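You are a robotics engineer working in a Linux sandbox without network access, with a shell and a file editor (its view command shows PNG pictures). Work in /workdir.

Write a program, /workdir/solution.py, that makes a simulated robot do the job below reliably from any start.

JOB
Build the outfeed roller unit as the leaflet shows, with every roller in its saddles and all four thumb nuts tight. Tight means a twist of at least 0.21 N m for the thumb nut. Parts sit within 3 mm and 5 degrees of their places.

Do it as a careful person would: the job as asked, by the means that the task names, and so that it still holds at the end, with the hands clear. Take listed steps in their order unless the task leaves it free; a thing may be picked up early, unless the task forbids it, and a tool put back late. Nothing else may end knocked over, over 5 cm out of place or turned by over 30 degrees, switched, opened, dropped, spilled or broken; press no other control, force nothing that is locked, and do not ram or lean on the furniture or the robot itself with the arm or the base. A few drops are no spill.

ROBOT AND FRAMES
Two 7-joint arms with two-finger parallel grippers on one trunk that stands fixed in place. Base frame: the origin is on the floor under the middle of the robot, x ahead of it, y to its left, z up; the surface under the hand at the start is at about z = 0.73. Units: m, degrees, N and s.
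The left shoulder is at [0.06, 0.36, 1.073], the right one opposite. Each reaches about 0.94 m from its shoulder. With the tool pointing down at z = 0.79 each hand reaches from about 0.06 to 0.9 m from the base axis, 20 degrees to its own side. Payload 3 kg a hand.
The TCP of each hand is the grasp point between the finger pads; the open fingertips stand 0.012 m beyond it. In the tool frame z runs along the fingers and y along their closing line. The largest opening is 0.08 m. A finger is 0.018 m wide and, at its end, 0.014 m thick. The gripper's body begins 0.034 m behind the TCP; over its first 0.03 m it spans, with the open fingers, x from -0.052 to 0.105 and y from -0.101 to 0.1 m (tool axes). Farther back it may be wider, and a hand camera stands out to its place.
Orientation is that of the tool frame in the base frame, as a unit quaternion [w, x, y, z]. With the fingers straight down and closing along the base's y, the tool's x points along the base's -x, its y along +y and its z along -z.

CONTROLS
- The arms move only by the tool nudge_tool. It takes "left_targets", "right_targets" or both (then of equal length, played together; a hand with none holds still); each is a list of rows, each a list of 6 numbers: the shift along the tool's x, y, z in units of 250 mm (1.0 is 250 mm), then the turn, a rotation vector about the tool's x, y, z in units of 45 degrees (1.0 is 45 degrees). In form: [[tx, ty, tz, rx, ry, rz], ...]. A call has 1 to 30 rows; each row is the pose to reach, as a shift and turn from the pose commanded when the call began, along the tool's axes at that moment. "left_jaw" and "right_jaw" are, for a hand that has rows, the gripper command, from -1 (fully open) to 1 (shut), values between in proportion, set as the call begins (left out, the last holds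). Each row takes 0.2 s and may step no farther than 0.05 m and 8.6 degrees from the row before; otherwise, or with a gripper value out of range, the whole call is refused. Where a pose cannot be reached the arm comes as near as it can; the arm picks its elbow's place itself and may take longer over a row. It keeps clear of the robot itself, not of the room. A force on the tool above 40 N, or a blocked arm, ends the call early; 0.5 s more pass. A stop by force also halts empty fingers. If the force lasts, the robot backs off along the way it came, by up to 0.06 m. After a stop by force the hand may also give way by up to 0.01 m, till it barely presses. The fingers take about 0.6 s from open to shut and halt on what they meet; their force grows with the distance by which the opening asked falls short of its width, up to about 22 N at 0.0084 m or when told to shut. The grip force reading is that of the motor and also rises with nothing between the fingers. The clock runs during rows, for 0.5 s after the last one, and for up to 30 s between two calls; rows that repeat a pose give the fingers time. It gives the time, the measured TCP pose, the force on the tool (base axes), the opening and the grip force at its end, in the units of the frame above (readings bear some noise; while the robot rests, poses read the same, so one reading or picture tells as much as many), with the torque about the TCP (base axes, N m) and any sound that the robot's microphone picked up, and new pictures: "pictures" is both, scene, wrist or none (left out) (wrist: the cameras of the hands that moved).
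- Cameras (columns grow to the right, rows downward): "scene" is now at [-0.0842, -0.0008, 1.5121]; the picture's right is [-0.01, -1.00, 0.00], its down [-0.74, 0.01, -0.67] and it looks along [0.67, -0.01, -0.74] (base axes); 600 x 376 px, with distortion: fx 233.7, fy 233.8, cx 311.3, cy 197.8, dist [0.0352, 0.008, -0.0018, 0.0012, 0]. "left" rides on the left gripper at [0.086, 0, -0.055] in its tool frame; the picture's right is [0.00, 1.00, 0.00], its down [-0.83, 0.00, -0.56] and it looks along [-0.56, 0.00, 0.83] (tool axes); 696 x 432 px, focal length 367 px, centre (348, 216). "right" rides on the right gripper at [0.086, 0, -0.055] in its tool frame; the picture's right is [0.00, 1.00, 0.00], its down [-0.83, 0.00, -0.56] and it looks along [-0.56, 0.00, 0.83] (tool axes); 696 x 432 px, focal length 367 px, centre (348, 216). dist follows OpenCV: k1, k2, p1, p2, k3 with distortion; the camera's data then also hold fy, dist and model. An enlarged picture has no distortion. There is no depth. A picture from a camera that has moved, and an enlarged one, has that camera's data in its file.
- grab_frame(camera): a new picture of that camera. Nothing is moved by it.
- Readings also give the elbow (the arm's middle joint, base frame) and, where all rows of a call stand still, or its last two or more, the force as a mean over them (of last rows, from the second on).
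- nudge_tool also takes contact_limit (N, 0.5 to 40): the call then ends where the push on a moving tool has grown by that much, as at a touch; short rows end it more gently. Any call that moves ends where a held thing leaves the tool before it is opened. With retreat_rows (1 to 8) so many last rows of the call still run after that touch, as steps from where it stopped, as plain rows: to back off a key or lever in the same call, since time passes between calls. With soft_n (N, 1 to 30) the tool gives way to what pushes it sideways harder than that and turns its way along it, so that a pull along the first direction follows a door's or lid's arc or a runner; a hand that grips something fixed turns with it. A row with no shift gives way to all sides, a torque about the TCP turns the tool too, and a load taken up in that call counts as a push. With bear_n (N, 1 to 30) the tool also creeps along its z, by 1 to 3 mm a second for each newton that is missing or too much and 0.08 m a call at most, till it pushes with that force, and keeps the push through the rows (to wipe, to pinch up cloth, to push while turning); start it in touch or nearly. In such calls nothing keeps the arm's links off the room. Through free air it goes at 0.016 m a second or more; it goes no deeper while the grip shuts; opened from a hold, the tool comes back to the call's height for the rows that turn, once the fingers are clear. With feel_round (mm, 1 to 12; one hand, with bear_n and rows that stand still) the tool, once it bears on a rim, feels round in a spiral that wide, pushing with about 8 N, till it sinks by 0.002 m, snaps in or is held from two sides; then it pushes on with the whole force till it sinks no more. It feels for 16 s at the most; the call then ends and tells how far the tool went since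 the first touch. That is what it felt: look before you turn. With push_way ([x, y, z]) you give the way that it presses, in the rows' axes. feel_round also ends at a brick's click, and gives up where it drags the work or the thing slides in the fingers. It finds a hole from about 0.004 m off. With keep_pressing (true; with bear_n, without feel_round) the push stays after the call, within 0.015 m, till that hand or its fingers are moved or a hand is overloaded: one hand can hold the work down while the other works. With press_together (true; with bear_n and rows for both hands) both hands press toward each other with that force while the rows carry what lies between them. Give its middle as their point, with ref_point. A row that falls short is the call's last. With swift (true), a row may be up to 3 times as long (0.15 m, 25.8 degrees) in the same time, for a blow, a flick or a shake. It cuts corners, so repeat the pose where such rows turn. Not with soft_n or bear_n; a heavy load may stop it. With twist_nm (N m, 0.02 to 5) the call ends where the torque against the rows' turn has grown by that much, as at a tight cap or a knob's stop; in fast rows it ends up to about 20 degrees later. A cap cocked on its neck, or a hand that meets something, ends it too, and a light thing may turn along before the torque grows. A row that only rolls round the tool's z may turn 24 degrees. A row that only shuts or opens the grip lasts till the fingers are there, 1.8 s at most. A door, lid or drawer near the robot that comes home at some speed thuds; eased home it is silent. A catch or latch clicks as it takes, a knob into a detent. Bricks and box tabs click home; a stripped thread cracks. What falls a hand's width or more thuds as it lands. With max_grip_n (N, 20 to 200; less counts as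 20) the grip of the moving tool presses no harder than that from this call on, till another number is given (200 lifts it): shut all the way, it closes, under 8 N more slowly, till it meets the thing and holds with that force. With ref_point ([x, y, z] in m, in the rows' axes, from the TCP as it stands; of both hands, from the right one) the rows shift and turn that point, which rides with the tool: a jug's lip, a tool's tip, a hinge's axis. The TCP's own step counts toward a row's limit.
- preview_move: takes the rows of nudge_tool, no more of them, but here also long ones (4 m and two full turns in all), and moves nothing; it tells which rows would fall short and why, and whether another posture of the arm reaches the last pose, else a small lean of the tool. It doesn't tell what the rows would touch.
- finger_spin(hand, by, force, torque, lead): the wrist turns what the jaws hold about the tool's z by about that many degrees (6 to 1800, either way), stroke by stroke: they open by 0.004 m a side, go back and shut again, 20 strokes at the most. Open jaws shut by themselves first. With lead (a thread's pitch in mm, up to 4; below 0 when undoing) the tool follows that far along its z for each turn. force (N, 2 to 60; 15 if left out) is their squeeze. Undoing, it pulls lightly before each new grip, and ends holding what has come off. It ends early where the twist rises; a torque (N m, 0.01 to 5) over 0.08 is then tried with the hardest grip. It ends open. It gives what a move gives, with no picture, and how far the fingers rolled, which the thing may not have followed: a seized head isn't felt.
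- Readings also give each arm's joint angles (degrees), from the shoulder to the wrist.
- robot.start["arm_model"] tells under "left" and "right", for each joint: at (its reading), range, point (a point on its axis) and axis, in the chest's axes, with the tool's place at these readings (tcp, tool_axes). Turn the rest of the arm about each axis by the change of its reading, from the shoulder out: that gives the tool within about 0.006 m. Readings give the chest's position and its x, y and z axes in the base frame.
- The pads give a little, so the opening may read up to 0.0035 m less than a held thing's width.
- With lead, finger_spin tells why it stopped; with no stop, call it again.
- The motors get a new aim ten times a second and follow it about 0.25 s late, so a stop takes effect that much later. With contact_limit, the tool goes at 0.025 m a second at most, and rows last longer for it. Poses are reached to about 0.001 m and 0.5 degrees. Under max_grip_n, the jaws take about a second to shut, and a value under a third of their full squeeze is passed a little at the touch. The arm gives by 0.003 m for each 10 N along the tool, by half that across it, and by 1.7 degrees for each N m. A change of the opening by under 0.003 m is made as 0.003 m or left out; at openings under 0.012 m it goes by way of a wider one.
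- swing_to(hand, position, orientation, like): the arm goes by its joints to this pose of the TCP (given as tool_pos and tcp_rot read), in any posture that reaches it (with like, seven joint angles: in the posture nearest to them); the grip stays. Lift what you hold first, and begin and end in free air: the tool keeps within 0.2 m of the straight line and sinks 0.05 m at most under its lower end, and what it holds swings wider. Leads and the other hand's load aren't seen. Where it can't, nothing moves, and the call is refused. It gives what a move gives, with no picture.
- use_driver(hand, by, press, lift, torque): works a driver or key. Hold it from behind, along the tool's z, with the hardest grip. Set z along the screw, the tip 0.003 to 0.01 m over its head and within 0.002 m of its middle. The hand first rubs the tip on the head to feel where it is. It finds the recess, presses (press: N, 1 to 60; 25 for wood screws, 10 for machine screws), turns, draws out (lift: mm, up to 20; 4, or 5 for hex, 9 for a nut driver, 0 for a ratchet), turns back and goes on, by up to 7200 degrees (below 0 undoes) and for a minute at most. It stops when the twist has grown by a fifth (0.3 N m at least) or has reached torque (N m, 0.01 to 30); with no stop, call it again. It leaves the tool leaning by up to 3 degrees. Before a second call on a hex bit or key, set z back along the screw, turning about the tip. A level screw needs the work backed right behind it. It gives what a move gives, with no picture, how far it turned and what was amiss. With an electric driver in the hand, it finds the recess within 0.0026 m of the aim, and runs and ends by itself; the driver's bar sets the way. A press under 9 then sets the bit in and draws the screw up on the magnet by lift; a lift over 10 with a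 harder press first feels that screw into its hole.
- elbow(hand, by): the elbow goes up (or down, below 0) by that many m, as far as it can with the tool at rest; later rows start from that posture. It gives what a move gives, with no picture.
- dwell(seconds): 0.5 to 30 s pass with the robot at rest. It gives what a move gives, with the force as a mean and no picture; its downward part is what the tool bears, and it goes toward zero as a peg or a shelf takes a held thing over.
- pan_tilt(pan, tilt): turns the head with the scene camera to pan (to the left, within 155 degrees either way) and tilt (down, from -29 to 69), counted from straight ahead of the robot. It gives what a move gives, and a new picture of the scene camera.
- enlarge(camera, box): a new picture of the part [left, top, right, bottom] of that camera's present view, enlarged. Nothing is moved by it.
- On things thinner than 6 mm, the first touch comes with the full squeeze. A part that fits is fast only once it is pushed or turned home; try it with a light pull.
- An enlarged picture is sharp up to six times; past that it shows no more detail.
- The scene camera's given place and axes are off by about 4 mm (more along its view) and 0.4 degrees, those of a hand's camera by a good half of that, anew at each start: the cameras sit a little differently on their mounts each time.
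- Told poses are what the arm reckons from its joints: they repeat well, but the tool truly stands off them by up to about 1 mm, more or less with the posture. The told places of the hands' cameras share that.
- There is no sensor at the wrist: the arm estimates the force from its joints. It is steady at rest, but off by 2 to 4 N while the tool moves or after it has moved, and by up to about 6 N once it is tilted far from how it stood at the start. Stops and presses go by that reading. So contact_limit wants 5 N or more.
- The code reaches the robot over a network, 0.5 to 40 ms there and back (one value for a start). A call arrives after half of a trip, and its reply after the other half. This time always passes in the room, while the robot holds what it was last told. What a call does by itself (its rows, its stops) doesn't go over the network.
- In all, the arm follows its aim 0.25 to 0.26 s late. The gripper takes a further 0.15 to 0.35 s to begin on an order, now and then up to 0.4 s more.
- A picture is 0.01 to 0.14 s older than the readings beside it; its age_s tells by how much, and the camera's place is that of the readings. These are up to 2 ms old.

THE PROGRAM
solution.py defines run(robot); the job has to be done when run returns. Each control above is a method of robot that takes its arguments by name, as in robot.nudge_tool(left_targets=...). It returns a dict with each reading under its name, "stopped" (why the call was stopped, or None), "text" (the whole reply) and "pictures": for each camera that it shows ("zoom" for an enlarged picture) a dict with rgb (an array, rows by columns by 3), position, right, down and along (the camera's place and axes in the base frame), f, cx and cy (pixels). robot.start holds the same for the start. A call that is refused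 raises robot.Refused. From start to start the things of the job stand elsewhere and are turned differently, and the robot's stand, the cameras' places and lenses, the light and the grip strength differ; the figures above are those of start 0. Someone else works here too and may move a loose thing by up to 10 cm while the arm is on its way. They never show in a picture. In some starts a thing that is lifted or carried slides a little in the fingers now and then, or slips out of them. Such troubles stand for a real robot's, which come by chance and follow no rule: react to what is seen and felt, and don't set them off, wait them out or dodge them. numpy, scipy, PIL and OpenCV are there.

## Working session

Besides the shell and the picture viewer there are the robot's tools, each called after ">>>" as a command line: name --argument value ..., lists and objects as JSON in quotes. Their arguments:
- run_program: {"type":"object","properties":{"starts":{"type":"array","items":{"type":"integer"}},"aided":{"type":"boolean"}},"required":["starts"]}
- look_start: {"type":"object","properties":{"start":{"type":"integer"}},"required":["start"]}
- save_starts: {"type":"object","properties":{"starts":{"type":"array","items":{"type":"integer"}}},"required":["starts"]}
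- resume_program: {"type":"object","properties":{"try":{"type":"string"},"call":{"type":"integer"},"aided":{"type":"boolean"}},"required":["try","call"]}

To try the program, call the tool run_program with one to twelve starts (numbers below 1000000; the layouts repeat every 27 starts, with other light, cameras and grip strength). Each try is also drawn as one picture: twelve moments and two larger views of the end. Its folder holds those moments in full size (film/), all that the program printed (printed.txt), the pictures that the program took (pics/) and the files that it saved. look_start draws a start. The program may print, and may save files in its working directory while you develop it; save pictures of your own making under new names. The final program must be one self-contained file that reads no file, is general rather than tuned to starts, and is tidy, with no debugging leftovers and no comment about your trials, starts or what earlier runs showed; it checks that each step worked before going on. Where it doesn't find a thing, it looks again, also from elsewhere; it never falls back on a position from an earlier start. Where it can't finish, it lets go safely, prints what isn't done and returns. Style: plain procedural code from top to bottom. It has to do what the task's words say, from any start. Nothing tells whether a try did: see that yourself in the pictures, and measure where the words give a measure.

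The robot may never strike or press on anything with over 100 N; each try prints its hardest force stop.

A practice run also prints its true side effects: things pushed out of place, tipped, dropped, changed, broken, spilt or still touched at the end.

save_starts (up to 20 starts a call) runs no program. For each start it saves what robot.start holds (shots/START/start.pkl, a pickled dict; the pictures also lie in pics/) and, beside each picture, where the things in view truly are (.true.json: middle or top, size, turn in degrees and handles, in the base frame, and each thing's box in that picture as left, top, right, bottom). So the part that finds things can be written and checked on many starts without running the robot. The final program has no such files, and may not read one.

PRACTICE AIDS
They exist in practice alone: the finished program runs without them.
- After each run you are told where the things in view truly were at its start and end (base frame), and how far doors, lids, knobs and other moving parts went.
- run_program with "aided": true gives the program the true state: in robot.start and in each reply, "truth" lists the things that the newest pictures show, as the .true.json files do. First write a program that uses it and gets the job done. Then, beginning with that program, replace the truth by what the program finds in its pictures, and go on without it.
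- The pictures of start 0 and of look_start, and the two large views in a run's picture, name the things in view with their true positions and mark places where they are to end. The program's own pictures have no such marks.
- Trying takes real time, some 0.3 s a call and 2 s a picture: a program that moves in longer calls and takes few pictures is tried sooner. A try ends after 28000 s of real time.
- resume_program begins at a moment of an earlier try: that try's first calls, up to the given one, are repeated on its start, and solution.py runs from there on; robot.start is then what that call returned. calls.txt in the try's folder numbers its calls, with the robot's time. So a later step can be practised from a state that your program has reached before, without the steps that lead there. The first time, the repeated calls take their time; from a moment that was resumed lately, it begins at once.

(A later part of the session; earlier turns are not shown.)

```bash
cd /workdir && sed -n 880,1330p solution.py
```

```text
            return False
        park(job, hand)
        if not swing_over(job, hand, goal):
            return False
    return move(job, hand, goal, width=width, step=0.04)


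# ---------------------------------------------------------------- looking

def tool_view(job, hand, picture):
    """A view through a hand's camera, without the fingers, and with the tool's pose at that moment."""
    view = make_view(picture, job.corrections[hand])
    view.tool = view.pose @ inverse(job.mounts[hand] @ job.corrections[hand])
    half = opening(job, hand) / 2 / MM
    finger = [grid((-10.5, 10.5), half + np.array([-1, 16]), (-8, 13)),
              np.r_[grid((-11, 11), half + np.array([5, 17]), (-5,)),
                    grid((-13, 13), half + np.array([11, 30]), (-25, -34))]]
    return masked_view(view, [apply(view.tool, corners * (1, side, 1) * MM) for corners in finger for side in (-1, 1)])


def in_tool_frame(view):
    return moved_view(view, inverse(view.tool))


def picture_from(job, hand, reply):
    """A hand camera's picture, with its place reckoned from the tool's reading, by which the arm is steered."""
    (picture,) = note(job, reply)["pictures"].values()
    return {**picture, "position": (tool_pose(job, hand) @ job.mounts[hand])[:3, 3]}


def snap(job, hand):
    return tool_view(job, hand, picture_from(job, hand, job.robot.grab_frame(camera=hand)))


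def look_from(job, hand, pose):
    """A view from that pose, or from over it, with the empty fingers wide open."""
    travel(job, hand, pose, FULL_OPENING, clearance=0.012)
    if opening(job, hand) < FULL_OPENING - 2 * MM:
        set_jaws(job, hand, FULL_OPENING)
    return snap(job, hand)


def joined(left, right):
    """Two pictures side by side, the second made as bright as the first along the seam."""
    return np.hstack([left, right * np.median((left[:, -1] + 1.0) / (right[:, 0] + 1.0))])


def doubled_picture(job, hand):
    """A picture of twice the camera's resolution, put together from its four enlarged quarters."""
    high, wide = (size // 2 for size in job.lenses[hand].open.shape)
    quarters = [picture_from(job, hand, job.robot.enlarge(camera=hand, box=[left, top, left + wide, top + high]))
                for top in (0, high) for left in (0, wide)]
    halves = [joined(left["rgb"], right["rgb"]).swapaxes(0, 1) for left, right in (quarters[:2], quarters[2:])]
    return {**quarters[0], "rgb": np.ascontiguousarray(joined(*halves).swapaxes(0, 1).clip(0, 255), np.uint8)}


def calibrate(job, hand, pictures):
    """Finds how a hand's camera really sits, from where its pictures show the open fingers."""
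    job.shots[hand] = (job.shots[hand] + pictures)[-8:]
    mount = job.mounts[hand]
    views = [moved_view(view, mount @ inverse(view.pose)) for view in map(make_view, job.shots[hand])]
    starts = frame(grid((-3.5, 0, 3.5), (-3.5, 0, 3.5), (-6, -2, 2, 6)) @ mount[:3, :3].T * MM)
    fingers = best_fit(views, FINGERS, starts, tolerance=0.15 * MM, reaches=(2.5, 1.6, 1, 0.6, 0.4, 0.3),
                       trust=(4, 4, 4, 0.2, 0.2, 0.2), prior=np.eye(4))
    job.corrections[hand] = inverse(mount) @ inverse(fingers.pose) @ mount


def viewpoints(job, points, height, need):
    """Hands and tool poses, at about that height, from which the cameras see each point as often as needed."""
    low, high = points.min(0) - 0.25 * height, points.max(0) + 0.25 * height
    eyes = np.c_[job.chance.uniform(low[:2], high[:2], (2500, 2)), np.full(2500, job.floor + height)]
    turned = tool_turn(job.chance.uniform(0, 360, 2500), job.chance.uniform(0, 35, 2500))
    maps, offers = relief(job), []
    for hand in HANDS:
        lens = job.lenses[hand]
        poses = frame(eyes - turned @ lens.eye, turned)
        cost = strain(job, hand, poses)
        usable = cost < 4
        usable[usable] = headroom(job, hand, maps, poses[usable], FULL_OPENING) > 0.03
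        seen = in_sight(lens, project(lens, apply(inverse(poses[usable]), points))[0])
        seen &= np.linalg.norm(points - eyes[usable, None], axis=-1) < 1.45 * height
        offers += zip([hand] * len(seen), poses[usable], eyes[usable], seen, 1 - 0.03 * cost[usable])
    hands, poses, eyes, seen, worth = (np.array(column) for column in zip(*offers))
    wanted, chosen = np.full(len(points), float(need)), []
    while len(chosen) < 16:
        gain = seen @ np.maximum(wanted, 0) * worth * np.where(hands == job.hand, 1.1, 1)
        if gain.max() < 0.04 * len(points):
            break
        best = gain.argmax()
        chosen.append((str(hands[best]), poses[best]))
        wanted -= seen[best]
        worth = worth * np.clip(np.linalg.norm(eyes - eyes[best], axis=-1) / (0.45 * height), 0, 1)
    return sorted(chosen, key=lambda choice: (choice[0] != job.hand, SIDE[choice[0]] * choice[1][1, 3]))


def look_over(job, points, height, need):
    """Views of the points from several places; from high up they are taken at double resolution."""
    views = []
    for hand, group in itertools.groupby(viewpoints(job, points, height, need), key=lambda choice: choice[0]):
        job.hand, shots = hand, []
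        for _, pose in group:
            if height < 0.25:
                views.append(look_from(job, hand, pose))
            else:
                travel(job, hand, pose, FULL_OPENING)
                shots.append(doubled_picture(job, hand))
        if shots:
            calibrate(job, hand, shots)
            views += [tool_view(job, hand, picture) for picture in shots]
    return views


# ---------------------------------------------------------------- keeping track of the things

CONVINCING = 0.45
LOW, HIGH = 0.035, 0.08
SPANS = ((0.23, 0.47), (0.33, 0.6))


def things_of(job, model):
    return [thing for thing in job.things if thing.model is model]


def loose_parts(job, model):
    return [part for part in things_of(job, model) if part.seat is None]


def free_seats(job, model):
    return sorted(set(range(model.count)) - {part.seat for part in things_of(job, model)})


def others_than(job, thing):
    return [other for other in job.things if other is not thing]


def forget(job, part):
    job.things, job.last_seen = others_than(job, part), part.pose[:3, 3]


def is_possible(job, part):
    """Tells whether a part can be where it seems: at a free seat, or not inside anything else, and not in the air
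    unless it is seen so clearly that it must lie on something unknown."""
    seats = job.base.pose @ part.model.seats[free_seats(job, part.model)]
    if part.seat is not None or np.any(distance(seats, part.pose) < 0.01):
        return True
    points = apply(part.pose, np.r_[part.model.points, 0.5 * part.model.points])
    doubtful = not part.model.outline and part.support < 0.7
    if doubtful and height_over(cv2.dilate(relief(job, part).fine, np.ones((9, 9))), points) > 6 * MM:
        return False
    return not is_sunk(part, job.things, 5.5 * MM) and not any(
        inside(other.model, apply(inverse(other.pose), points), -3.2 * MM).mean() >= 0.1
        or other.model in PARTS and distance(other.pose, part.pose) < 0.01 for other in others_than(job, part))


def misfit(model, pose, goal):
    """How far a part's pose is from a goal: across and upwards in mm, and in degrees, its symmetries aside."""
    relative = inverse(goal) @ pose
    if model is ROLLER or model is NUT:
        angle = arc(abs(relative[0, 0]) if model is ROLLER else relative[2, 2])
    else:
        angle = angle_of(relative[:3, :3] @ model.symmetries).min()
    shift = (pose - goal)[:3, 3] / MM
    return np.hypot(*shift[:2]), shift[2], angle


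def settle(job, part):
    """Notes in which seat a part sits, if in any. A nut counts from the tip of its stud on. Where a part seems to
    have left its seat, it may be the unit that has moved."""
    was_seated, part.seat = part.seat is not None, None
    for seat in free_seats(job, part.model):
        off = np.abs(misfit(part.model, part.pose, job.base.pose @ part.model.seats[seat]))
        if np.all(off < ((6, 10, 8) if part.model is NUT else (3, 3, 6))):
            part.seat = seat
    if part.seat is None:
        job.in_doubt |= was_seated
    elif part.model is not NUT:
        part.pose = job.base.pose @ part.model.seats[part.seat]


def bodies_of(things):
    """The corners of the things' solids, with a margin."""
    return [apply(thing.pose, solid.corners + 2 * MM * np.sign(solid.corners - solid.corners.mean(0)))
            for thing in things for solid in thing.model.solids]


def spot(job, views, model, top):
    """Adds the missing parts of a kind that the views show, up to that height over the table. Each round takes the
    clearest finds, which then no longer draw seeds from the others. Gives the last round's finds, the best first."""
    finds = []
    for least in (0.56, CONVINCING):
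        if len(views) < 2 or len(things_of(job, model)) == model.count:
            break
        known = bodies_of(thing for thing in job.things if thing.seat is None and thing.model not in (BASE, MAT))
        rest, finds = [masked_view(view, known) for view in views], []
        for seed in outline_seeds(rest, model, top) if model.outline else tint_seeds(rest, model, relief(job), top):
            find = identify(views, model, seed, job.things)
            if find:
                finds.append(find)
                add_part(job, views, find, 0.62)
            if len(things_of(job, model)) == model.count:
                break
        finds.sort(key=lambda find: -find.support)
        for find in finds:
            add_part(job, views, find, least)
    return finds


def add_part(job, views, find, least):
    if find.support > least and len(things_of(job, find.model)) < find.model.count and find not in job.things:
        settle(job, find)
        if is_possible(job, find) and is_borne_out(views, find, job.things):
            job.things.append(find)


def find_again(job, views, part):
    """Measures a part anew where it should be, as lying flat unless it clearly doesn't; a rail is also tried a pocket
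    further on. If it isn't there, it is forgotten and sought elsewhere in the views."""
    others = others_than(job, part)
    found = best_fit(views, part.model, [part.pose], others, trust=(5, 5, 5, 10, 10, 10))
    if found.support < 0.6 or not part.model.outline:
        found = likeliest([found, identify(views, part.model, levelled(part.pose), others) or found], others)
    if part.model is RAIL:
        found = best_fit(views, RAIL, found.pose @ frame(np.outer((0, -62, 62, -124, 124), X * MM)), others)
    flat = best_fit(views, part.model, [squared(found.pose)], others, reaches=(1.5, 1, 0.7),
                    trust=(5, 5, 5, 0.1, 0.1, 10))
    if angle_of(flat.pose[:3, :3].T @ found.pose[:3, :3]) < 9 and flat.support > found.support - 0.1:
        found.pose = flat.pose
    if found.support > CONVINCING and any(shows(view, found, others) for view in views):
        part.pose, part.support = found.pose, found.support
        settle(job, part)
        if is_possible(job, part):
            return True
    forget(job, part)
    spot(job, views, part.model, HIGH)
    return False


def put_base(job, pose):
    """Notes the base's pose. What is built on it goes along, and all else follows a correction of its height."""
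    change, rise = pose @ inverse(job.base.pose), (pose - job.base.pose)[2, 3]
    for thing in others_than(job, job.base):
        thing.pose = raised(thing.pose, rise) if thing.seat is None else change @ thing.pose
    job.base.pose, job.floor = pose, job.floor + rise


def built_parts(job):
    return [part for part in job.things if part.seat is not None and part.model is not NUT]


def whole_unit(job):
    return compound([(BASE, np.eye(4))] + [(part.model, part.model.seats[part.seat]) for part in built_parts(job)])


def measure_unit(job, views):
    """Measures the base with all that is built on it. Tells whether it is there; if not, all is in doubt."""
    screens = [part for part in job.things if part.model in PARTS and part not in built_parts(job)]
    found = best_fit(views, whole_unit(job), [levelled(job.base.pose)], screens, reaches=(4, 3, 2, 1.2, 0.8, 0.7),
                     trust=(3, 3, 1, 0.1, 0.1, 0.6))
    if found.support < 0.42:
        job.in_doubt = True
        return False
    put_base(job, found.pose)
    return True


def find_unit(job, views):
    """Seeks the base, with all that is built on it, anywhere in the views. Of its two ways round, the one nearer to
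    how it last lay counts. Tells whether it was found."""
    heading = job.base.pose[:3, 0] if job.base else X
    seeds = [max(seed @ frame(rotation=HALF_TURNS), key=lambda pose: pose[:3, 0] @ heading)
             for seed in outline_seeds(views, BASE, LOW)[:6]]
    finds = [identify(views, whole_unit(job), seed, ()) for seed in seeds]
    found = max((find for find in finds if find), key=lambda find: find.support, default=None)
    if found is None or found.support < 0.4:
        return False
    job.base = job.base or Record(model=BASE, pose=found.pose, seat=None)
    put_base(job, levelled(found.pose))
    return True


def area(middle, half_x, half_y):
    """Points spread over a rectangle of the table."""
    return grid(np.linspace(-half_x, half_x, 9), np.linspace(-half_y, half_y, 19), (0.015,)) + np.r_[middle[:2], TABLE]


def find_obstacle(job, views, model, starts, reaches, trust):
    """Seeks a thing that only stands in the way, from rough starts."""
    job.things = [thing for thing in job.things if thing.model is not model]
    found = best_fit(views, model, starts, job.things, 2.5 * MM, reaches=reaches, trust=trust)
    if found.support > 0.35:
        job.things.append(found)


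def overview(job):
    """Finds the middle of the work and the leaflet, roughly, with the head's camera."""
    high, wide = note(job, job.robot.pan_tilt(pan=0, tilt=40))["pictures"]["scene"]["rgb"].shape[:2]
    box = [wide * 2 // 9, high * 2 // 9, wide * 7 // 9, high * 7 // 9]
    view = make_view(job.robot.enlarge(camera="scene", box=box)["pictures"]["zoom"])
    middle = outline_seeds([view], BASE, LOW)[0][:3, 3]
    places = grid(np.arange(0.25, 0.4, 0.03), np.arange(-0.16, 0.17, 0.04), (0,)) + np.r_[middle[:2], TABLE + 0.129]
    starts = combined(frame(places), frame(rotation=turns(Z, (-97, -90, -83)) @ turn(X, 60)))
    find_obstacle(job, [view], LEAFLET, starts, (25, 15, 8, 4), (30, 30, 1, 0.5, 0.5, 8))
    return middle


def take_stock(job, views):
    """Finds all that lies around the base, and later also on it."""
    top = HIGH if built_parts(job) else LOW
    job.things = [job.base] + [thing for thing in job.things if thing.seat is not None or thing.model is LEAFLET]
    for leaflet in things_of(job, LEAFLET):
        leaflet.pose = fit(views, LEAFLET, leaflet.pose, (8, 5, 3), (8, 8, 1, 0.5, 0.5, 2))
    starts = job.base.pose @ frame(grid((-0.04, 0, 0.04), (-0.04, 0, 0.04), (-0.018,)))
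    find_obstacle(job, views, MAT, starts, (25, 15, 8, 4, 2.5), (40, 40, 0.5, 0.1, 0.1, 5))
    job.floor = min([job.base.pose[2, 3] - 0.018] + [mat.pose[2, 3] - 0.009 for mat in things_of(job, MAT)])
    for model in (KEEPER, RAIL, ROLLER):
        spot(job, views, model, top)
    for mat in things_of(job, MAT):
        for model, aside, yaw in ((RACK, 0.28, 0), (STICKS, 0.34, 90)):
            starts = mat.pose @ frame(grid((-aside, aside), (-0.02, 0, 0.02), (model.size[2] / 2,)), turn(Z, yaw))
            find_obstacle(job, views, model, starts, (8, 5, 3), (15, 15, 0.5, 0.1, 0.1, 2))
    for model in (NUT, SADDLE):
        spot(job, views, model, top)


def survey(job, middle):
    """Looks over the table from high up and finds all loose things afresh. Tells whether the base was found."""
    for span in SPANS:
        views = look_over(job, area(middle, *span), 0.33, 3)
        job.in_doubt = not find_unit(job, views)
        if not job.in_doubt:
            take_stock(job, views)
            break
    return not job.in_doubt


def search_near(job, model):
    """Seeks a part of this kind around the place where one was lost."""
    if len(things_of(job, model)) < model.count:
        spot(job, look_over(job, area(job.last_seen, 0.12, 0.12), 0.2, 3), model, HIGH)
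    job.last_seen = None


def search(job, model):
    """Seeks the parts of this kind afresh, all over the table and then further out. If none shows clearly from high
    up, the likeliest place is looked at from nearer."""
    job.things = [thing for thing in job.things if thing not in loose_parts(job, model)]
    for span in SPANS:
        if loose_parts(job, model) or not free_seats(job, model):
            return
        finds = spot(job, look_over(job, area(job.base.pose[:3, 3], *span), 0.33, 3), model, HIGH)
        hints = [find.pose[:3, 3] for find in finds if is_possible(job, find)]
        if hints and not loose_parts(job, model):
            job.last_seen = hints[0]
            search_near(job, model)


# ---------------------------------------------------------------- choosing grips and places

PAD = grid(np.arange(-7.5, 8, 1.5), (0,), np.arange(-4.5, 12, 1.5)) * MM
LEEWAYS = np.array([7, 11, 17, 25]) * MM
PITCHES = np.arange(-34.5, 50, 1.5)
SLACK = combined(turns(Z, (0, -12, 12, -24, 24)), np.r_[[np.eye(3)], turns(X, (-14, 14)), turns(Y, (-14, 14))])


def grips_on(model, holds):
    """The ways to hold a part: tool poses in its frame, the widths held, and costs that grow as less pad bears and
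    as the hold lies further from the middle than the others."""
    poses, widths, costs, nearest = [], [], [], min(abs(hold[0][0]) for hold in holds)
    for middle, across, width, deepest in holds:
        square = frame(np.multiply(middle, MM), np.c_[np.cross(across, np.roll(across, 1)), across, np.roll(across, 1)])
        offsets = grid((0, -4, 4), (0,), [-depth for depth in (3, 5.5, 8, 10, 12.5, 15) if depth <= deepest]) * MM
        grips = combined(square @ frame(rotation=turns(Y, np.arange(0, 360, 7.5))), frame(offsets))
        pads = [apply(grips, PAD + side * (width / 2 - 1.5) * MM * Y) for side in (-1, 1)]
        bearing = np.min([inside(model, pad).mean(-1) for pad in pads], axis=0)
        for grip, share in zip(grips[bearing > 0.15], bearing[bearing > 0.15]):
            poses.append(grip)
            widths.append(width * MM)
            costs.append(0.6 / share + abs((inverse(grip) @ square)[0, 3]) / 0.005 + (abs(middle[0]) - nearest) / 12)
    return np.array(poses), np.array(widths), np.array(costs)


def tool_costs(job, hand, maps, poses, widths, least_room):
    """What it costs to put the tool at these poses; infinite where it is out of reach or lacks room."""
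    costs = np.where(lean_of(poses) < 56, 0, np.inf)
    costs[costs == 0] = strain(job, hand, poses[costs == 0])
    usable = np.isfinite(costs)
    room = in_batches(partial(headroom, job, hand, maps), poses[usable], np.broadcast_to(widths, costs.shape)[usable])
    costs[usable] += np.where(room > least_room, np.exp(-np.maximum(room, 0) / (2 * MM)), np.inf)
    return costs


def leeway_at(maps, poses, widths):
    """How much wider than these widths the fingers can open."""
    return LEEWAYS[np.cumprod([finger_room(maps, poses, widths + more) > 0 for more in LEEWAYS[1:]], axis=0).sum(0)]


def seat_places(job, model):
    """The free seats, each in all the ways that a part fits it."""
    seats = model.seats
    if model is NUT:
        seats = np.array([inverse(job.base.pose) @ within_reach(job, job.base.pose @ seat) for seat in seats])
    return combined(seats[free_seats(job, model)], frame(rotation=model.symmetries))


def seating_costs(job, hand, maps, model, grips, widths, least_room):
    """The cost of each place in the free seats for each grip. Nothing may lie on the seat; a nut has to lie on the
    tool's axis, to be spun; and a strip has to be taken by its own hold."""
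    places = job.base.pose @ seat_places(job, model)
    costs = tool_costs(job, hand, maps, places[:, None] @ grips, widths + LEEWAYS[0], least_room)
    costs[height_over(maps.fine, places[:, None, :3, 3] + 6 * MM * spokes(Z, 4)) < -3 * MM] = np.inf
    if model is NUT:
        costs[:, (lean_of(grips) > 4) | (np.linalg.norm(inverse(grips)[:, :2, 3], axis=1) > 1.3 * MM)] = np.inf
    if model in STRIPS:
        costs[:, abs(grips[:, 0, 3] - model.holds[0][0][0] * MM) > 0.04] = np.inf
    return costs


def landing_costs(model, grips):
    """The cost of setting a part down, for each grip and pitch of the tool: it grows with the quarter turns that the
    part still lacks to stand upright, and with the angle by which it drops onto a face."""
    ups = np.einsum("sij,gjk,pk->gpsi", model.symmetries, grips[:, :3, :3], tool_turn(0, PITCHES)[:, 2], optimize=True)
    drop, quarters = arc(abs(ups).max((2, 3))), np.round(arc(ups[..., 2].max(2)) / 90)
    slope = 90 - arc(abs(ups[:, :, 0, 0])) if model.outline else 0
    too_far = np.maximum(drop - np.where((model is NUT) & (quarters == 1), 12, 23), 0) + np.maximum(slope - 1.5, 0)
    return 18 * quarters + (drop / 15) ** 2 + 10 * too_far + (PITCHES / 25) ** 2


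def best_grip(job, part, hand, holds, slack, maps):
    """The best of these holds, taken askew by any of these turns, such that the part can go to a seat or else be set
    down in a handier way. Grips that were tried at this place before are shunned."""
    model = part.model
    ground = cv2.erode(relief(job, part).fine, np.ones((11, 11)))
    gap = np.clip(height_over(ground, apply(part.pose, np.r_[model.corners, model.points])), -2.5 * MM, 3 * MM)
    near = Record(fine=maps.fine + gap, coarse=maps.coarse + gap)
    grips, widths, weakness = grips_on(model, holds)
    alike = model.symmetries[::3 if len(slack) > 1 and model is NUT else 1]
    poses = frame(part.pose[:3, 3], combined(slack, part.pose[:3, :3] @ alike))[:, None] @ grips
    costs = tool_costs(job, hand, near, poses, widths + LEEWAYS[0], 0)
    usable = np.isfinite(costs)
    if not usable.any():
        return []
    leeways = in_batches(partial(leeway_at, near), poses[usable], np.broadcast_to(widths, costs.shape)[usable])
    costs[usable] += 0.02 / leeways
    costs += np.repeat((angle_of(slack) / 9) ** 2 + 3 * (len(slack) > 1), len(alike))[:, None]
    for tried in job.tried:
        if distance(tried, part.pose) < 0.1 and distance(tried, poses[usable]).min() < 0.01:
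            costs += 4 * np.exp(-(angle_of(tried[:3, :3].T @ poses[..., :3, :3]) / 18) ** 2)
    (usable,) = np.nonzero(usable.any(0))
    seating = seating_costs(job, hand, relief(job, part), model, grips[usable], widths[usable], 0.3 * MM)
    onward = np.minimum(seating.min(0), 7 + landing_costs(model, grips[usable]).min(1))
    total = costs.min(0)[usable] + weakness[usable] + onward
```

```bash
cd /workdir && sed -n 1330,1779p solution.py
```

```text
    total = costs.min(0)[usable] + weakness[usable] + onward
    best = usable[total.argmin()]
    pose = poses[costs[:, best].argmin(), best]
    return [Record(hand=hand, pose=pose, held=inverse(grips[best]), width=widths[best],
                   opening=widths[best] + leeway_at(near, pose, widths[best]),
                   cost=total.min() + 0.3 * (hand != job.hand))]


def plan_grip(job, part, hands):
    """The best way to take a part, or None. If need be, a long part is taken by a spare hold, a small one askew."""
    model, maps = part.model, relief(job, part)
    plans = [plan for hand in hands for plan in best_grip(job, part, hand, model.holds, SLACK[:1], maps)]
    if all(plan.cost > 16 for plan in plans):
        if model is RAIL:
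            maps.fine = np.maximum(maps.fine, relief(job).fine - 2.5 * MM)
        holds, slack = (model.spare, SLACK[:1]) if model.outline else (model.holds, SLACK[1:])
        plans += [plan for hand in hands for plan in best_grip(job, part, hand, holds, slack, maps)]
    return min(plans, key=lambda plan: plan.cost, default=None)


def plan_drag(job, part, hands):
    """Where the shut fingers can press on a part, and the way to draw it that gains it most room without running it
    into something or towards the table's edge; None if there is no such way."""
    maps, body = relief(job, part), apply(part.pose, part.model.points)
    gaps = cv2.distanceTransform(np.uint8(maps.fine < body[:, 2].min() + 5 * MM), cv2.DIST_L2, 5)
    ways = np.concatenate([length * spokes(Z, 16) for length in (0.02, 0.035, 0.05)])
    room = heights_at(gaps, body + (ways[:, None] * np.linspace(0, 1, 8)[:, None])[:, :, None])
    gains = np.minimum(room[:, -1], 40).mean(1) + job.chance.random(len(ways))
    now, then = (abs(apply(inverse(job.base.pose), part.pose[:3, 3] + shift)[:, 1]) for shift in (0 * ways, ways))
    gains[(np.diff((room == 0).sum(2)).max(1) > 0) | (then > np.maximum(now + 3 * MM, 0.15))] = 0
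    spots = part.pose[:3, 3] + grid(range(-8, 9, 2), range(-8, 9, 2), (0,)) * MM
    spots[:, 2] = heights_at(relief(Record(floor=job.floor, things=[part])).fine, spots) + 0.012
    poses = combined(frame(spots), frame(rotation=tool_turn(np.arange(0, 360, 15))))
    way, plans = ways[gains.argmax()], []
    for hand in hands:
        costs = np.max([tool_costs(job, hand, maps, shifted(poses, share * way), 0, 0) for share in (0, 0.5, 1)], 0)
        costs += np.linalg.norm((poses - part.pose)[:, :2, 3], axis=1) / 0.004
        if gains.max() > 0 and np.isfinite(costs.min()):
            plans.append(Record(hand=hand, pose=poses[costs.argmin()], way=way, cost=costs.min()))
    return min(plans, key=lambda plan: plan.cost, default=None)


def plan_seat(job, hand):
    """The seat for the carried part and its place there, in the base's frame; None if no seat can be reached."""
    part, grips = job.load, inverse(job.load.held)[None]
    costs = seating_costs(job, hand, relief(job), part.model, grips, np.array([part.width]), -1.5 * MM)[:, 0]
    costs += 1.5 * part.tries * job.chance.random(len(costs))
    return seat_places(job, part.model)[costs.argmin()] if np.isfinite(costs.min()) else None


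def plan_rest(job, hand):
    """The tool's pose to set the carried part down: on a level place with room around it, within reach of a hand that
    also reaches a free seat, and if it lies on its side, then with its top towards the robot."""
    part, maps, count = job.load, relief(job), 4000
    landing = landing_costs(part.model, inverse(part.held)[None])[0]
    choice = job.chance.choice(np.flatnonzero(landing < landing.min() + 5), count)
    yaws = job.chance.normal(90 * job.chance.integers(0, 4, count), 8 if part.model.outline else 25)
    places = frame(apply(job.base.pose, job.chance.uniform((-0.37, -0.16, 0), (0.37, 0.16, 0), (count, 3))),
                   tool_turn(yaws, PITCHES[choice]) @ part.held[:3, :3])
    body = apply(places, np.r_[part.model.corners, part.model.points[::3], 0.5 * part.model.corners])
    poses = raised(places, -height_over(maps.fine, body)) @ inverse(part.held)
    costs = landing[choice] + 4 * places[:, 0, 2] + tool_costs(job, hand, maps, poses, part.width + LEEWAYS[0], 0)
    for margin, bump, cost in ((3, 2.5, 100), (14, 2.5, 6), (28, 2.5, 4), (55, 45, 6)):
        square = np.ones((2 * margin + 1,) * 2)
        highest, lowest = (heights_at(spread(maps.fine, square), body) for spread in (cv2.dilate, cv2.erode))
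        costs += cost * (highest.max(1) - lowest.min(1) > bump * MM)
    upright = frame((poses @ part.held)[:, :3, 3], tool_turn())
    seats = job.base.pose @ seat_places(job, part.model)
    onward = [np.minimum(strain(job, either, upright), 20)
              + 100 * max(distance(seats, frame(job.shoulders[either])).min(initial=2) - 0.8, 0) for either in HANDS]
    costs += np.min(onward, axis=0) + 0.1 * np.max(onward, axis=0) + 4 * distance(poses, tool_pose(job, hand))
    return poses[costs.argmin()] if costs.min() < 95 else part.origin @ inverse(part.held)


# ---------------------------------------------------------------- handling the parts

TWIST = 0.25
ROLL_TO_SPIN = -90
ROUND_NUT = 0.044


def beside(job, hand, pose, height, model):
    """A pose over this one, to its side and towards the end of a long part, for a second view. A rail is rather
    held over the base than beside it, where it would hide the base's edge."""
    shifts = grid((0.02 + model.size[0] / 4, 0, -0.03), (-0.045, 0.045), (0,))
    poses = raised(pose @ frame(shifts), height)
    costs = np.minimum(strain(job, hand, poses), 50) + (0, 0, 5, 5, 8, 8)
    return poses[np.argmin(costs + 50 * distance(poses, job.base.pose) * (model is RAIL))]


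def is_holding(job, hand, part):
    return abs(opening(job, hand) - part.width + MM) < 3 * MM


def measure_load(job, hand, view):
    """Measures how the carried part sits in the fingers: as it was gripped, unless it has clearly slid since.
    Tells whether it is held and could be made out."""
    if not is_holding(job, hand, job.load):
        return False
    part, views = job.load, [in_tool_frame(view)]
    screens = [Record(model=thing.model, pose=inverse(view.tool) @ thing.pose) for thing in job.things]
    pivot = inverse(part.gripped)[:3, 3] * X
    how = dict(screens=screens, tolerance=0.3 * MM, reaches=(2, 1.2, 0.8, 0.5, 0.4), prior=part.gripped, pivot=pivot)
    sag = 2 if part.model.outline else 1
    found = best_fit(views, part.model, [part.held], trust=(0.4, 0.2, 0.4, 0.3, sag, 0.15), **how)
    moved = distance(found.pose @ frame(pivot), part.gripped @ frame(pivot)) > 2 * MM
    if found.support < 0.6 or moved:
        slides = grid((0, -4, 4), (0,), (0, -4, 4, 8)) * MM
        tips = turns(Y, np.array([0, -1, 1]) * (4 if part.model.outline else 14))
        middle = (part.held @ frame(pivot))[:3, 3]
        starts = combined(frame(middle + slides), frame(rotation=tips)) @ shifted(part.held, -middle)
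        slid = best_fit(views, part.model, starts, trust=(4, 0.2, 6, 0.3, 15, 0.15), **how)
        if slid.support > max(found.support + (-0.02 if moved else 0.12), 0.48):
            found, part.gripped = slid, slid.pose
    if found.support > 0.3:
        part.held = found.pose
    return found.support > 0.3


def carrying_view(job, hand):
    """Measures the carried part, and gives the view without it; None if the part couldn't be measured."""
    view = snap(job, hand)
    if not measure_load(job, hand, view):
        return None
    job.load.pose = view.tool @ job.load.held
    return masked_view(view, bodies_of([job.load]))


def look_closely(job, part, plan):
    """Measures a part from beside and from over a planned grip. Tells whether it lies loose where it was thought to."""
    expected = part.pose
    views = [look_from(job, plan.hand, pose)
             for pose in (beside(job, plan.hand, plan.pose, 0.09, part.model), raised(plan.pose, 0.04))]
    return (find_again(job, views, part) and part.seat is None and distance(part.pose, expected) < 0.012
            and shows(views[-1], part, others_than(job, part)))


def take(job, part, plan):
    """Grips a part and lifts it. Tells whether it is held."""
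    hand = plan.hand
    if not travel(job, hand, raised(plan.pose, 0.03), plan.opening):
        return False
    move(job, hand, plan.pose, contact_limit=8)
    short = (inverse(tool_pose(job, hand)) @ plan.pose)[:3, 3]
    if np.linalg.norm(short) < 5 * MM:
        set_jaws(job, hand, 0)
        part.held = part.gripped = shifted(plan.held, np.clip(short, -2 * MM, 2 * MM) * (1, 0, 1))
        part.width, part.origin = plan.width, plan.pose @ plan.held
        if is_holding(job, hand, part):
            job.things, job.load = others_than(job, part), part
        else:
            set_jaws(job, hand, plan.opening)
    move(job, hand, raised(plan.pose, 0.04))
    return job.load is part


def let_go(job, hand):
    """Opens the fingers, rises, and looks where the part has come to lie."""
    part, pose = job.load, tool_pose(job, hand)
    set_jaws(job, hand, part.width + leeway_at(relief(job), pose, part.width))
    part.pose, job.load = pose @ part.held, None
    job.things.append(part)
    check(job, hand, part)


def check(job, hand, part):
    """Rises from a part and measures it from two sides, with the unit if that is near. Tells whether it is seated."""
    pose = tool_pose(job, hand)
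    move(job, hand, raised(pose, 0.04))
    views = [look_from(job, hand, pose) for pose in (raised(pose, 0.04), beside(job, hand, pose, 0.08, part.model))]
    around = [masked_view(view, bodies_of([part])) for view in views]
    if distance(pose, job.base.pose) < 0.19 and not measure_unit(job, around):
        if not find_unit(job, look_over(job, area(job.base.pose[:3, 3], 0.2, 0.25), 0.33, 3)):
            return False
        measure_unit(job, around)
    return find_again(job, views, part) and part.seat is not None


def drag(job, part):
    """Draws a part that can't be gripped out into the open, with the shut fingers pressing on its top."""
    rough = plan_drag(job, part, HANDS)
    if rough is None:
        return
    hand = job.hand = rough.hand
    plan = plan_drag(job, part, [hand]) if look_closely(job, part, rough) else None
    if plan is None or plan_grip(job, part, HANDS) or not travel(job, hand, raised(plan.pose, 0.03), 0):
        return
    move(job, hand, raised(plan.pose, 0.004), raised(plan.pose, -0.004), contact_limit=7)
    pressing = raised(tool_pose(job, hand), -2 * MM)
    move(job, hand, pressing, shifted(pressing, plan.way), step=0.004)
    part.pose = shifted(part.pose, plan.way)
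    check(job, hand, part)


def set_down(job, hand):
    """Sets the carried part down on a free place; if it has slipped out, notes where to seek it."""
    for _ in range(4):
        goal = plan_rest(job, hand)
        if opening(job, hand) < 5 * MM or travel(job, hand, raised(goal, 0.02), clearance=0.01):
            break
    if opening(job, hand) > 5 * MM:
        move(job, hand, raised(goal, 0.004), raised(goal, -0.001), contact_limit=7)
    if opening(job, hand) > 5 * MM:
        let_go(job, hand)
    else:
        job.last_seen, job.load = (tool_pose(job, hand) @ job.load.held)[:3, 3], None


def seat_as_seen(job, view, place):
    """Where the carried part is to go. A saddle goes by its rail, which has play on the studs."""
    seat = job.base.pose @ place
    if job.load.model is not SADDLE:
        return seat
    rail = min(things_of(job, RAIL), key=lambda rail: distance(rail.pose, seat))
    seen = best_fit([view], RAIL, [rail.pose], others_than(job, rail), reaches=(1.5, 1, 0.7),
                    trust=(0.6, 0.6, 0.2, 0.1, 0.1, 0.2))
    return seen.pose @ inverse(rail.pose) @ seat


def go_round(job, hand):
    """Presses the tool down a little and takes it round in a level spiral, outwards and back."""
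    radii = np.minimum(1.5 + np.arange(27) / 6, np.arange(26, -1, -1) / 1.2) * MM
    move(job, hand, *shifted(raised(tool_pose(job, hand), -2.5 * MM), radii[:, None] * np.tile(spokes(Z, 9), (3, 1))))


def sway(job, hand, pivot):
    """Swings the tool to and fro about a stud, sinking a little meanwhile."""
    angles = np.sin(np.arange(1, 25) * np.pi / 6) * np.repeat((1.0, 1.6), 12)
    swings = frame(pivot - np.outer(np.linspace(0.5, 2.5, 24), Z * MM), turn(Z, angles)) @ frame(-pivot)
    move(job, hand, *(swings @ tool_pose(job, hand)))


def caught_ends(job, hand, seat):
    """The holes of the carried strip, and which of them stand on the tips of their studs."""
    holes = apply(tool_pose(job, hand) @ job.load.held, np.outer((-128, 128), X * MM))
    return holes, holes[:, 2] > seat[2, 3] + job.load.model.entry - 3.5 * MM


def thread(job, hand, seat):
    """Lowers a strip just onto its studs and seeks those that it misses, for pushed on with one end caught it would
    jam. Tells whether both are in."""
    for _ in range(4):
        move(job, hand, raised(seat @ inverse(job.load.held), job.load.model.entry - 6 * MM), contact_limit=10)
        if not carrying_view(job, hand):
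            return False
        holes, caught = caught_ends(job, hand, seat)
        if not caught.any():
            return True
        if caught.all():
            go_round(job, hand)
        else:
            sway(job, hand, holes[caught.argmin()])
    return False


def push_home(job, hand, seat, depth):
    """Lowers the carried part by that depth into its seat. If it is caught on a rim, it feels round for the way in."""
    part = job.load
    move(job, hand, raised(seat @ inverse(part.held), depth + 0.004))
    if part.model in STRIPS and not thread(job, hand, seat):
        return
    goal = seat @ inverse(part.held)
    height = (tool_pose(job, hand) - goal)[2, 3]
    move(job, hand, raised(goal, height - MM), raised(goal, -0.7 * MM), contact_limit=10)
    if part.model in (SADDLE, ROLLER) and abs((tool_pose(job, hand) - goal)[2, 3] - depth) < 4.5 * MM:
        down = (-tool_pose(job, hand)[2, :3]).tolist()
        note(job, job.robot.nudge_tool(**{hand + "_targets": [[0] * 6] * 2}, bear_n=10, feel_round=3, push_way=down))


def aim(job, hand, place):
    """Carries the part over a place in the unit, and looks from beside and there. Gives the seat as seen, or None."""
    part = job.load
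    lookout = beside(job, hand, job.base.pose @ place @ inverse(part.held), part.model.entry + 0.06, part.model)
    far = carrying_view(job, hand) if travel(job, hand, lookout, clearance=0.015) else None
    if not far or not measure_unit(job, [far]):
        return None
    over = raised(job.base.pose @ place @ inverse(part.held), part.model.entry + 0.012)
    near = carrying_view(job, hand) if travel(job, hand, over) else None
    if not near or plan_seat(job, hand) is None or not measure_unit(job, [far, near]):
        return None
    return seat_as_seen(job, near, place)


def insert(job, hand):
    """Brings the carried part to a seat and pushes it home. Tells whether it is there."""
    part, model = job.load, job.load.model
    rest = 7.3 * MM * (model is NUT)
    for _ in range(3):
        place = plan_seat(job, hand) if carrying_view(job, hand) else None
        seat = None if place is None else aim(job, hand, place)
        if seat is None:
            return False
        push_home(job, hand, raised(seat, rest), model.entry - rest)
        carrying_view(job, hand)
        across, up, angle = misfit(model, tool_pose(job, hand) @ part.held, raised(seat, rest))
        down = (up < model.entry / MM / 2 and not caught_ends(job, hand, seat)[1].any()) if model in STRIPS else up < 3
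        if is_holding(job, hand, part) and down and across < 4.5 and angle < 6:
            return True
        move(job, hand, raised(tool_pose(job, hand), model.entry + 0.02 - up * MM))
    return False


def spin(job, hand):
    """Spins the nut between the fingers on. Tells whether the twist rose to the torque wanted."""
    reply = note(job, job.robot.finger_spin(hand=hand, by=1800, force=15, torque=TWIST, lead=1.25))
    return "torque asked" in (reply["stopped"] or "")


def reach_for(job, nut):
    """Puts the open fingers of the handier hand round a nut on its stud. Tells whether they got there."""
    poses = within_reach(job, frame(nut.pose[:3, 3])) @ frame(9.8 * MM * Z, tool_turn(np.arange(0, 360, 15)))
    hand = job.hand = min(HANDS, key=lambda hand: strain(job, hand, poses).min() + (hand != job.hand))
    goal = poses[np.argmin(abs(posture(job, hand, poses)[:, 6] - ROLL_TO_SPIN))]
    return travel(job, hand, raised(goal, 0.025), ROUND_NUT) and move(job, hand, goal, contact_limit=8)


def stands_fast(job, hand):
    """Gives a nut a last stroke with the hardest grip, as the twist is read only roughly. Tells whether the nut
    stood fast, so that its ridges pushed the fingers apart."""
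    set_jaws(job, hand, 0)
    widths = []
    for _ in range(6):
        move(job, hand, tool_pose(job, hand) @ frame(rotation=turn(Z, 15)))
        widths.append(opening(job, hand))
    set_jaws(job, hand, ROUND_NUT)
    return np.diff(widths).max() > 0.5 * MM


def tighten(job, nut):
    """Goes on spinning a nut, taking it anew each time, till it is seen to be down and felt to be tight."""
    for attempt in range(6):
        if not reach_for(job, nut):
            continue
        resisted = spin(job, job.hand)
        if not check(job, job.hand, nut):
            return
        down = misfit(NUT, nut.pose, job.base.pose @ NUT.seats[nut.seat])[1] < 3.5
        if down and (resisted or attempt > 1) and reach_for(job, nut):
            nut.tight = stands_fast(job, job.hand)
            if not check(job, job.hand, nut) or nut.tight:
                return


def fit_part(job, part):
    """One try to bring a part nearer to its seat."""
    part.tries += 1
    rough = plan_grip(job, part, HANDS)
    if rough is None:
        if part.tries > 3:
            drag(job, part)
        return
    hand = job.hand = rough.hand
    plan = plan_grip(job, part, [hand]) if look_closely(job, part, rough) else None
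    job.tried.append((plan or rough).pose)
    if plan is None or not take(job, part, plan):
        return
    if not insert(job, hand):
        set_down(job, hand)
    elif part.model is not NUT:
        let_go(job, hand)
    else:
        spin(job, hand)
        let_go(job, hand)
        if part.seat is not None:
            tighten(job, part)


# ---------------------------------------------------------------- the job

def new_job(robot):
    """All that the program knows, as it stands at the start."""
    start = robot.start
    job = Record(robot=robot, readings=dict(start), hand="right", chance=np.random.default_rng(0),
                 things=[], base=None, floor=TABLE, in_doubt=True, load=None, last_seen=None, tried=[],
                 shoulders={}, mounts={}, corrections={}, shots={}, lenses={})
    for hand in HANDS:
        job.shoulders[hand] = np.add(start["arm_model"][hand]["point"][0], start["chest position"])
        job.mounts[hand] = inverse(tool_pose(job, hand)) @ camera_pose(start["pictures"][hand])
        job.corrections[hand], job.shots[hand] = np.eye(4), []
        job.lenses[hand] = in_tool_frame(tool_view(job, hand, start["pictures"][hand]))
    return job


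def knows_the_table(job):
    return not job.in_doubt or survey(job, job.base.pose[:3, 3])


def fit_all(job, model):
    """Seats all parts of a kind, the nearest first, but those last that give trouble. Tells whether that worked."""
    searches = 0
    for _ in range(12 + 6 * model.count):
        if not knows_the_table(job):
            break
        if job.last_seen is not None:
            search_near(job, model)
        if not free_seats(job, model):
            break
        if all(part.tries >= 6 for part in loose_parts(job, model)):
            if searches == 4:
                break
            searches += 1
            search(job, model)
        parts = loose_parts(job, model)
        if parts:
            fit_part(job, min(parts, key=lambda part: (part.tries // 3, distance(part.pose, job.base.pose))))
    return not free_seats(job, model)


def build(job):
    """Goes through the leaflet's steps, as far as they succeed."""
    if not survey(job, overview(job)):
        return
    for model in PARTS:
        if not fit_all(job, model):
            return
    for nut in 2 * things_of(job, NUT):
        if not nut.tight and knows_the_table(job) and nut.seat is not None:
            tighten(job, nut)


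def clear_hands(job):
    """Sets down what is still held, and takes both arms away from the work."""
    for hand in (job.hand, other_hand(job.hand)):
        try:
            if job.load is not None:
                set_down(job, hand)
            park(job, hand)
        except Exception as trouble:
            print(f"The {hand} hand may not be clear: {trouble!r}")
            job.load = None


def report(job):
    counts = {model.name: len(free_seats(job, model)) for model in PARTS}
    missing = [f"{count} x {name} not in place" for name, count in counts.items() if count]
    missing += ["a thumb nut not tight" for nut in things_of(job, NUT) if nut.seat is not None and not nut.tight]
    print("Not done: " + ", ".join(missing) if missing else "The roller unit is built and its thumb nuts are tight.")


def run(robot):
    job = new_job(robot)
    try:
        for hand in HANDS:
            park(job, hand)
            calibrate(job, hand, [doubled_picture(job, hand)])
        build(job)
    except Exception as trouble:
        print("Stopped:", repr(trouble))
    clear_hands(job)
    report(job)
```

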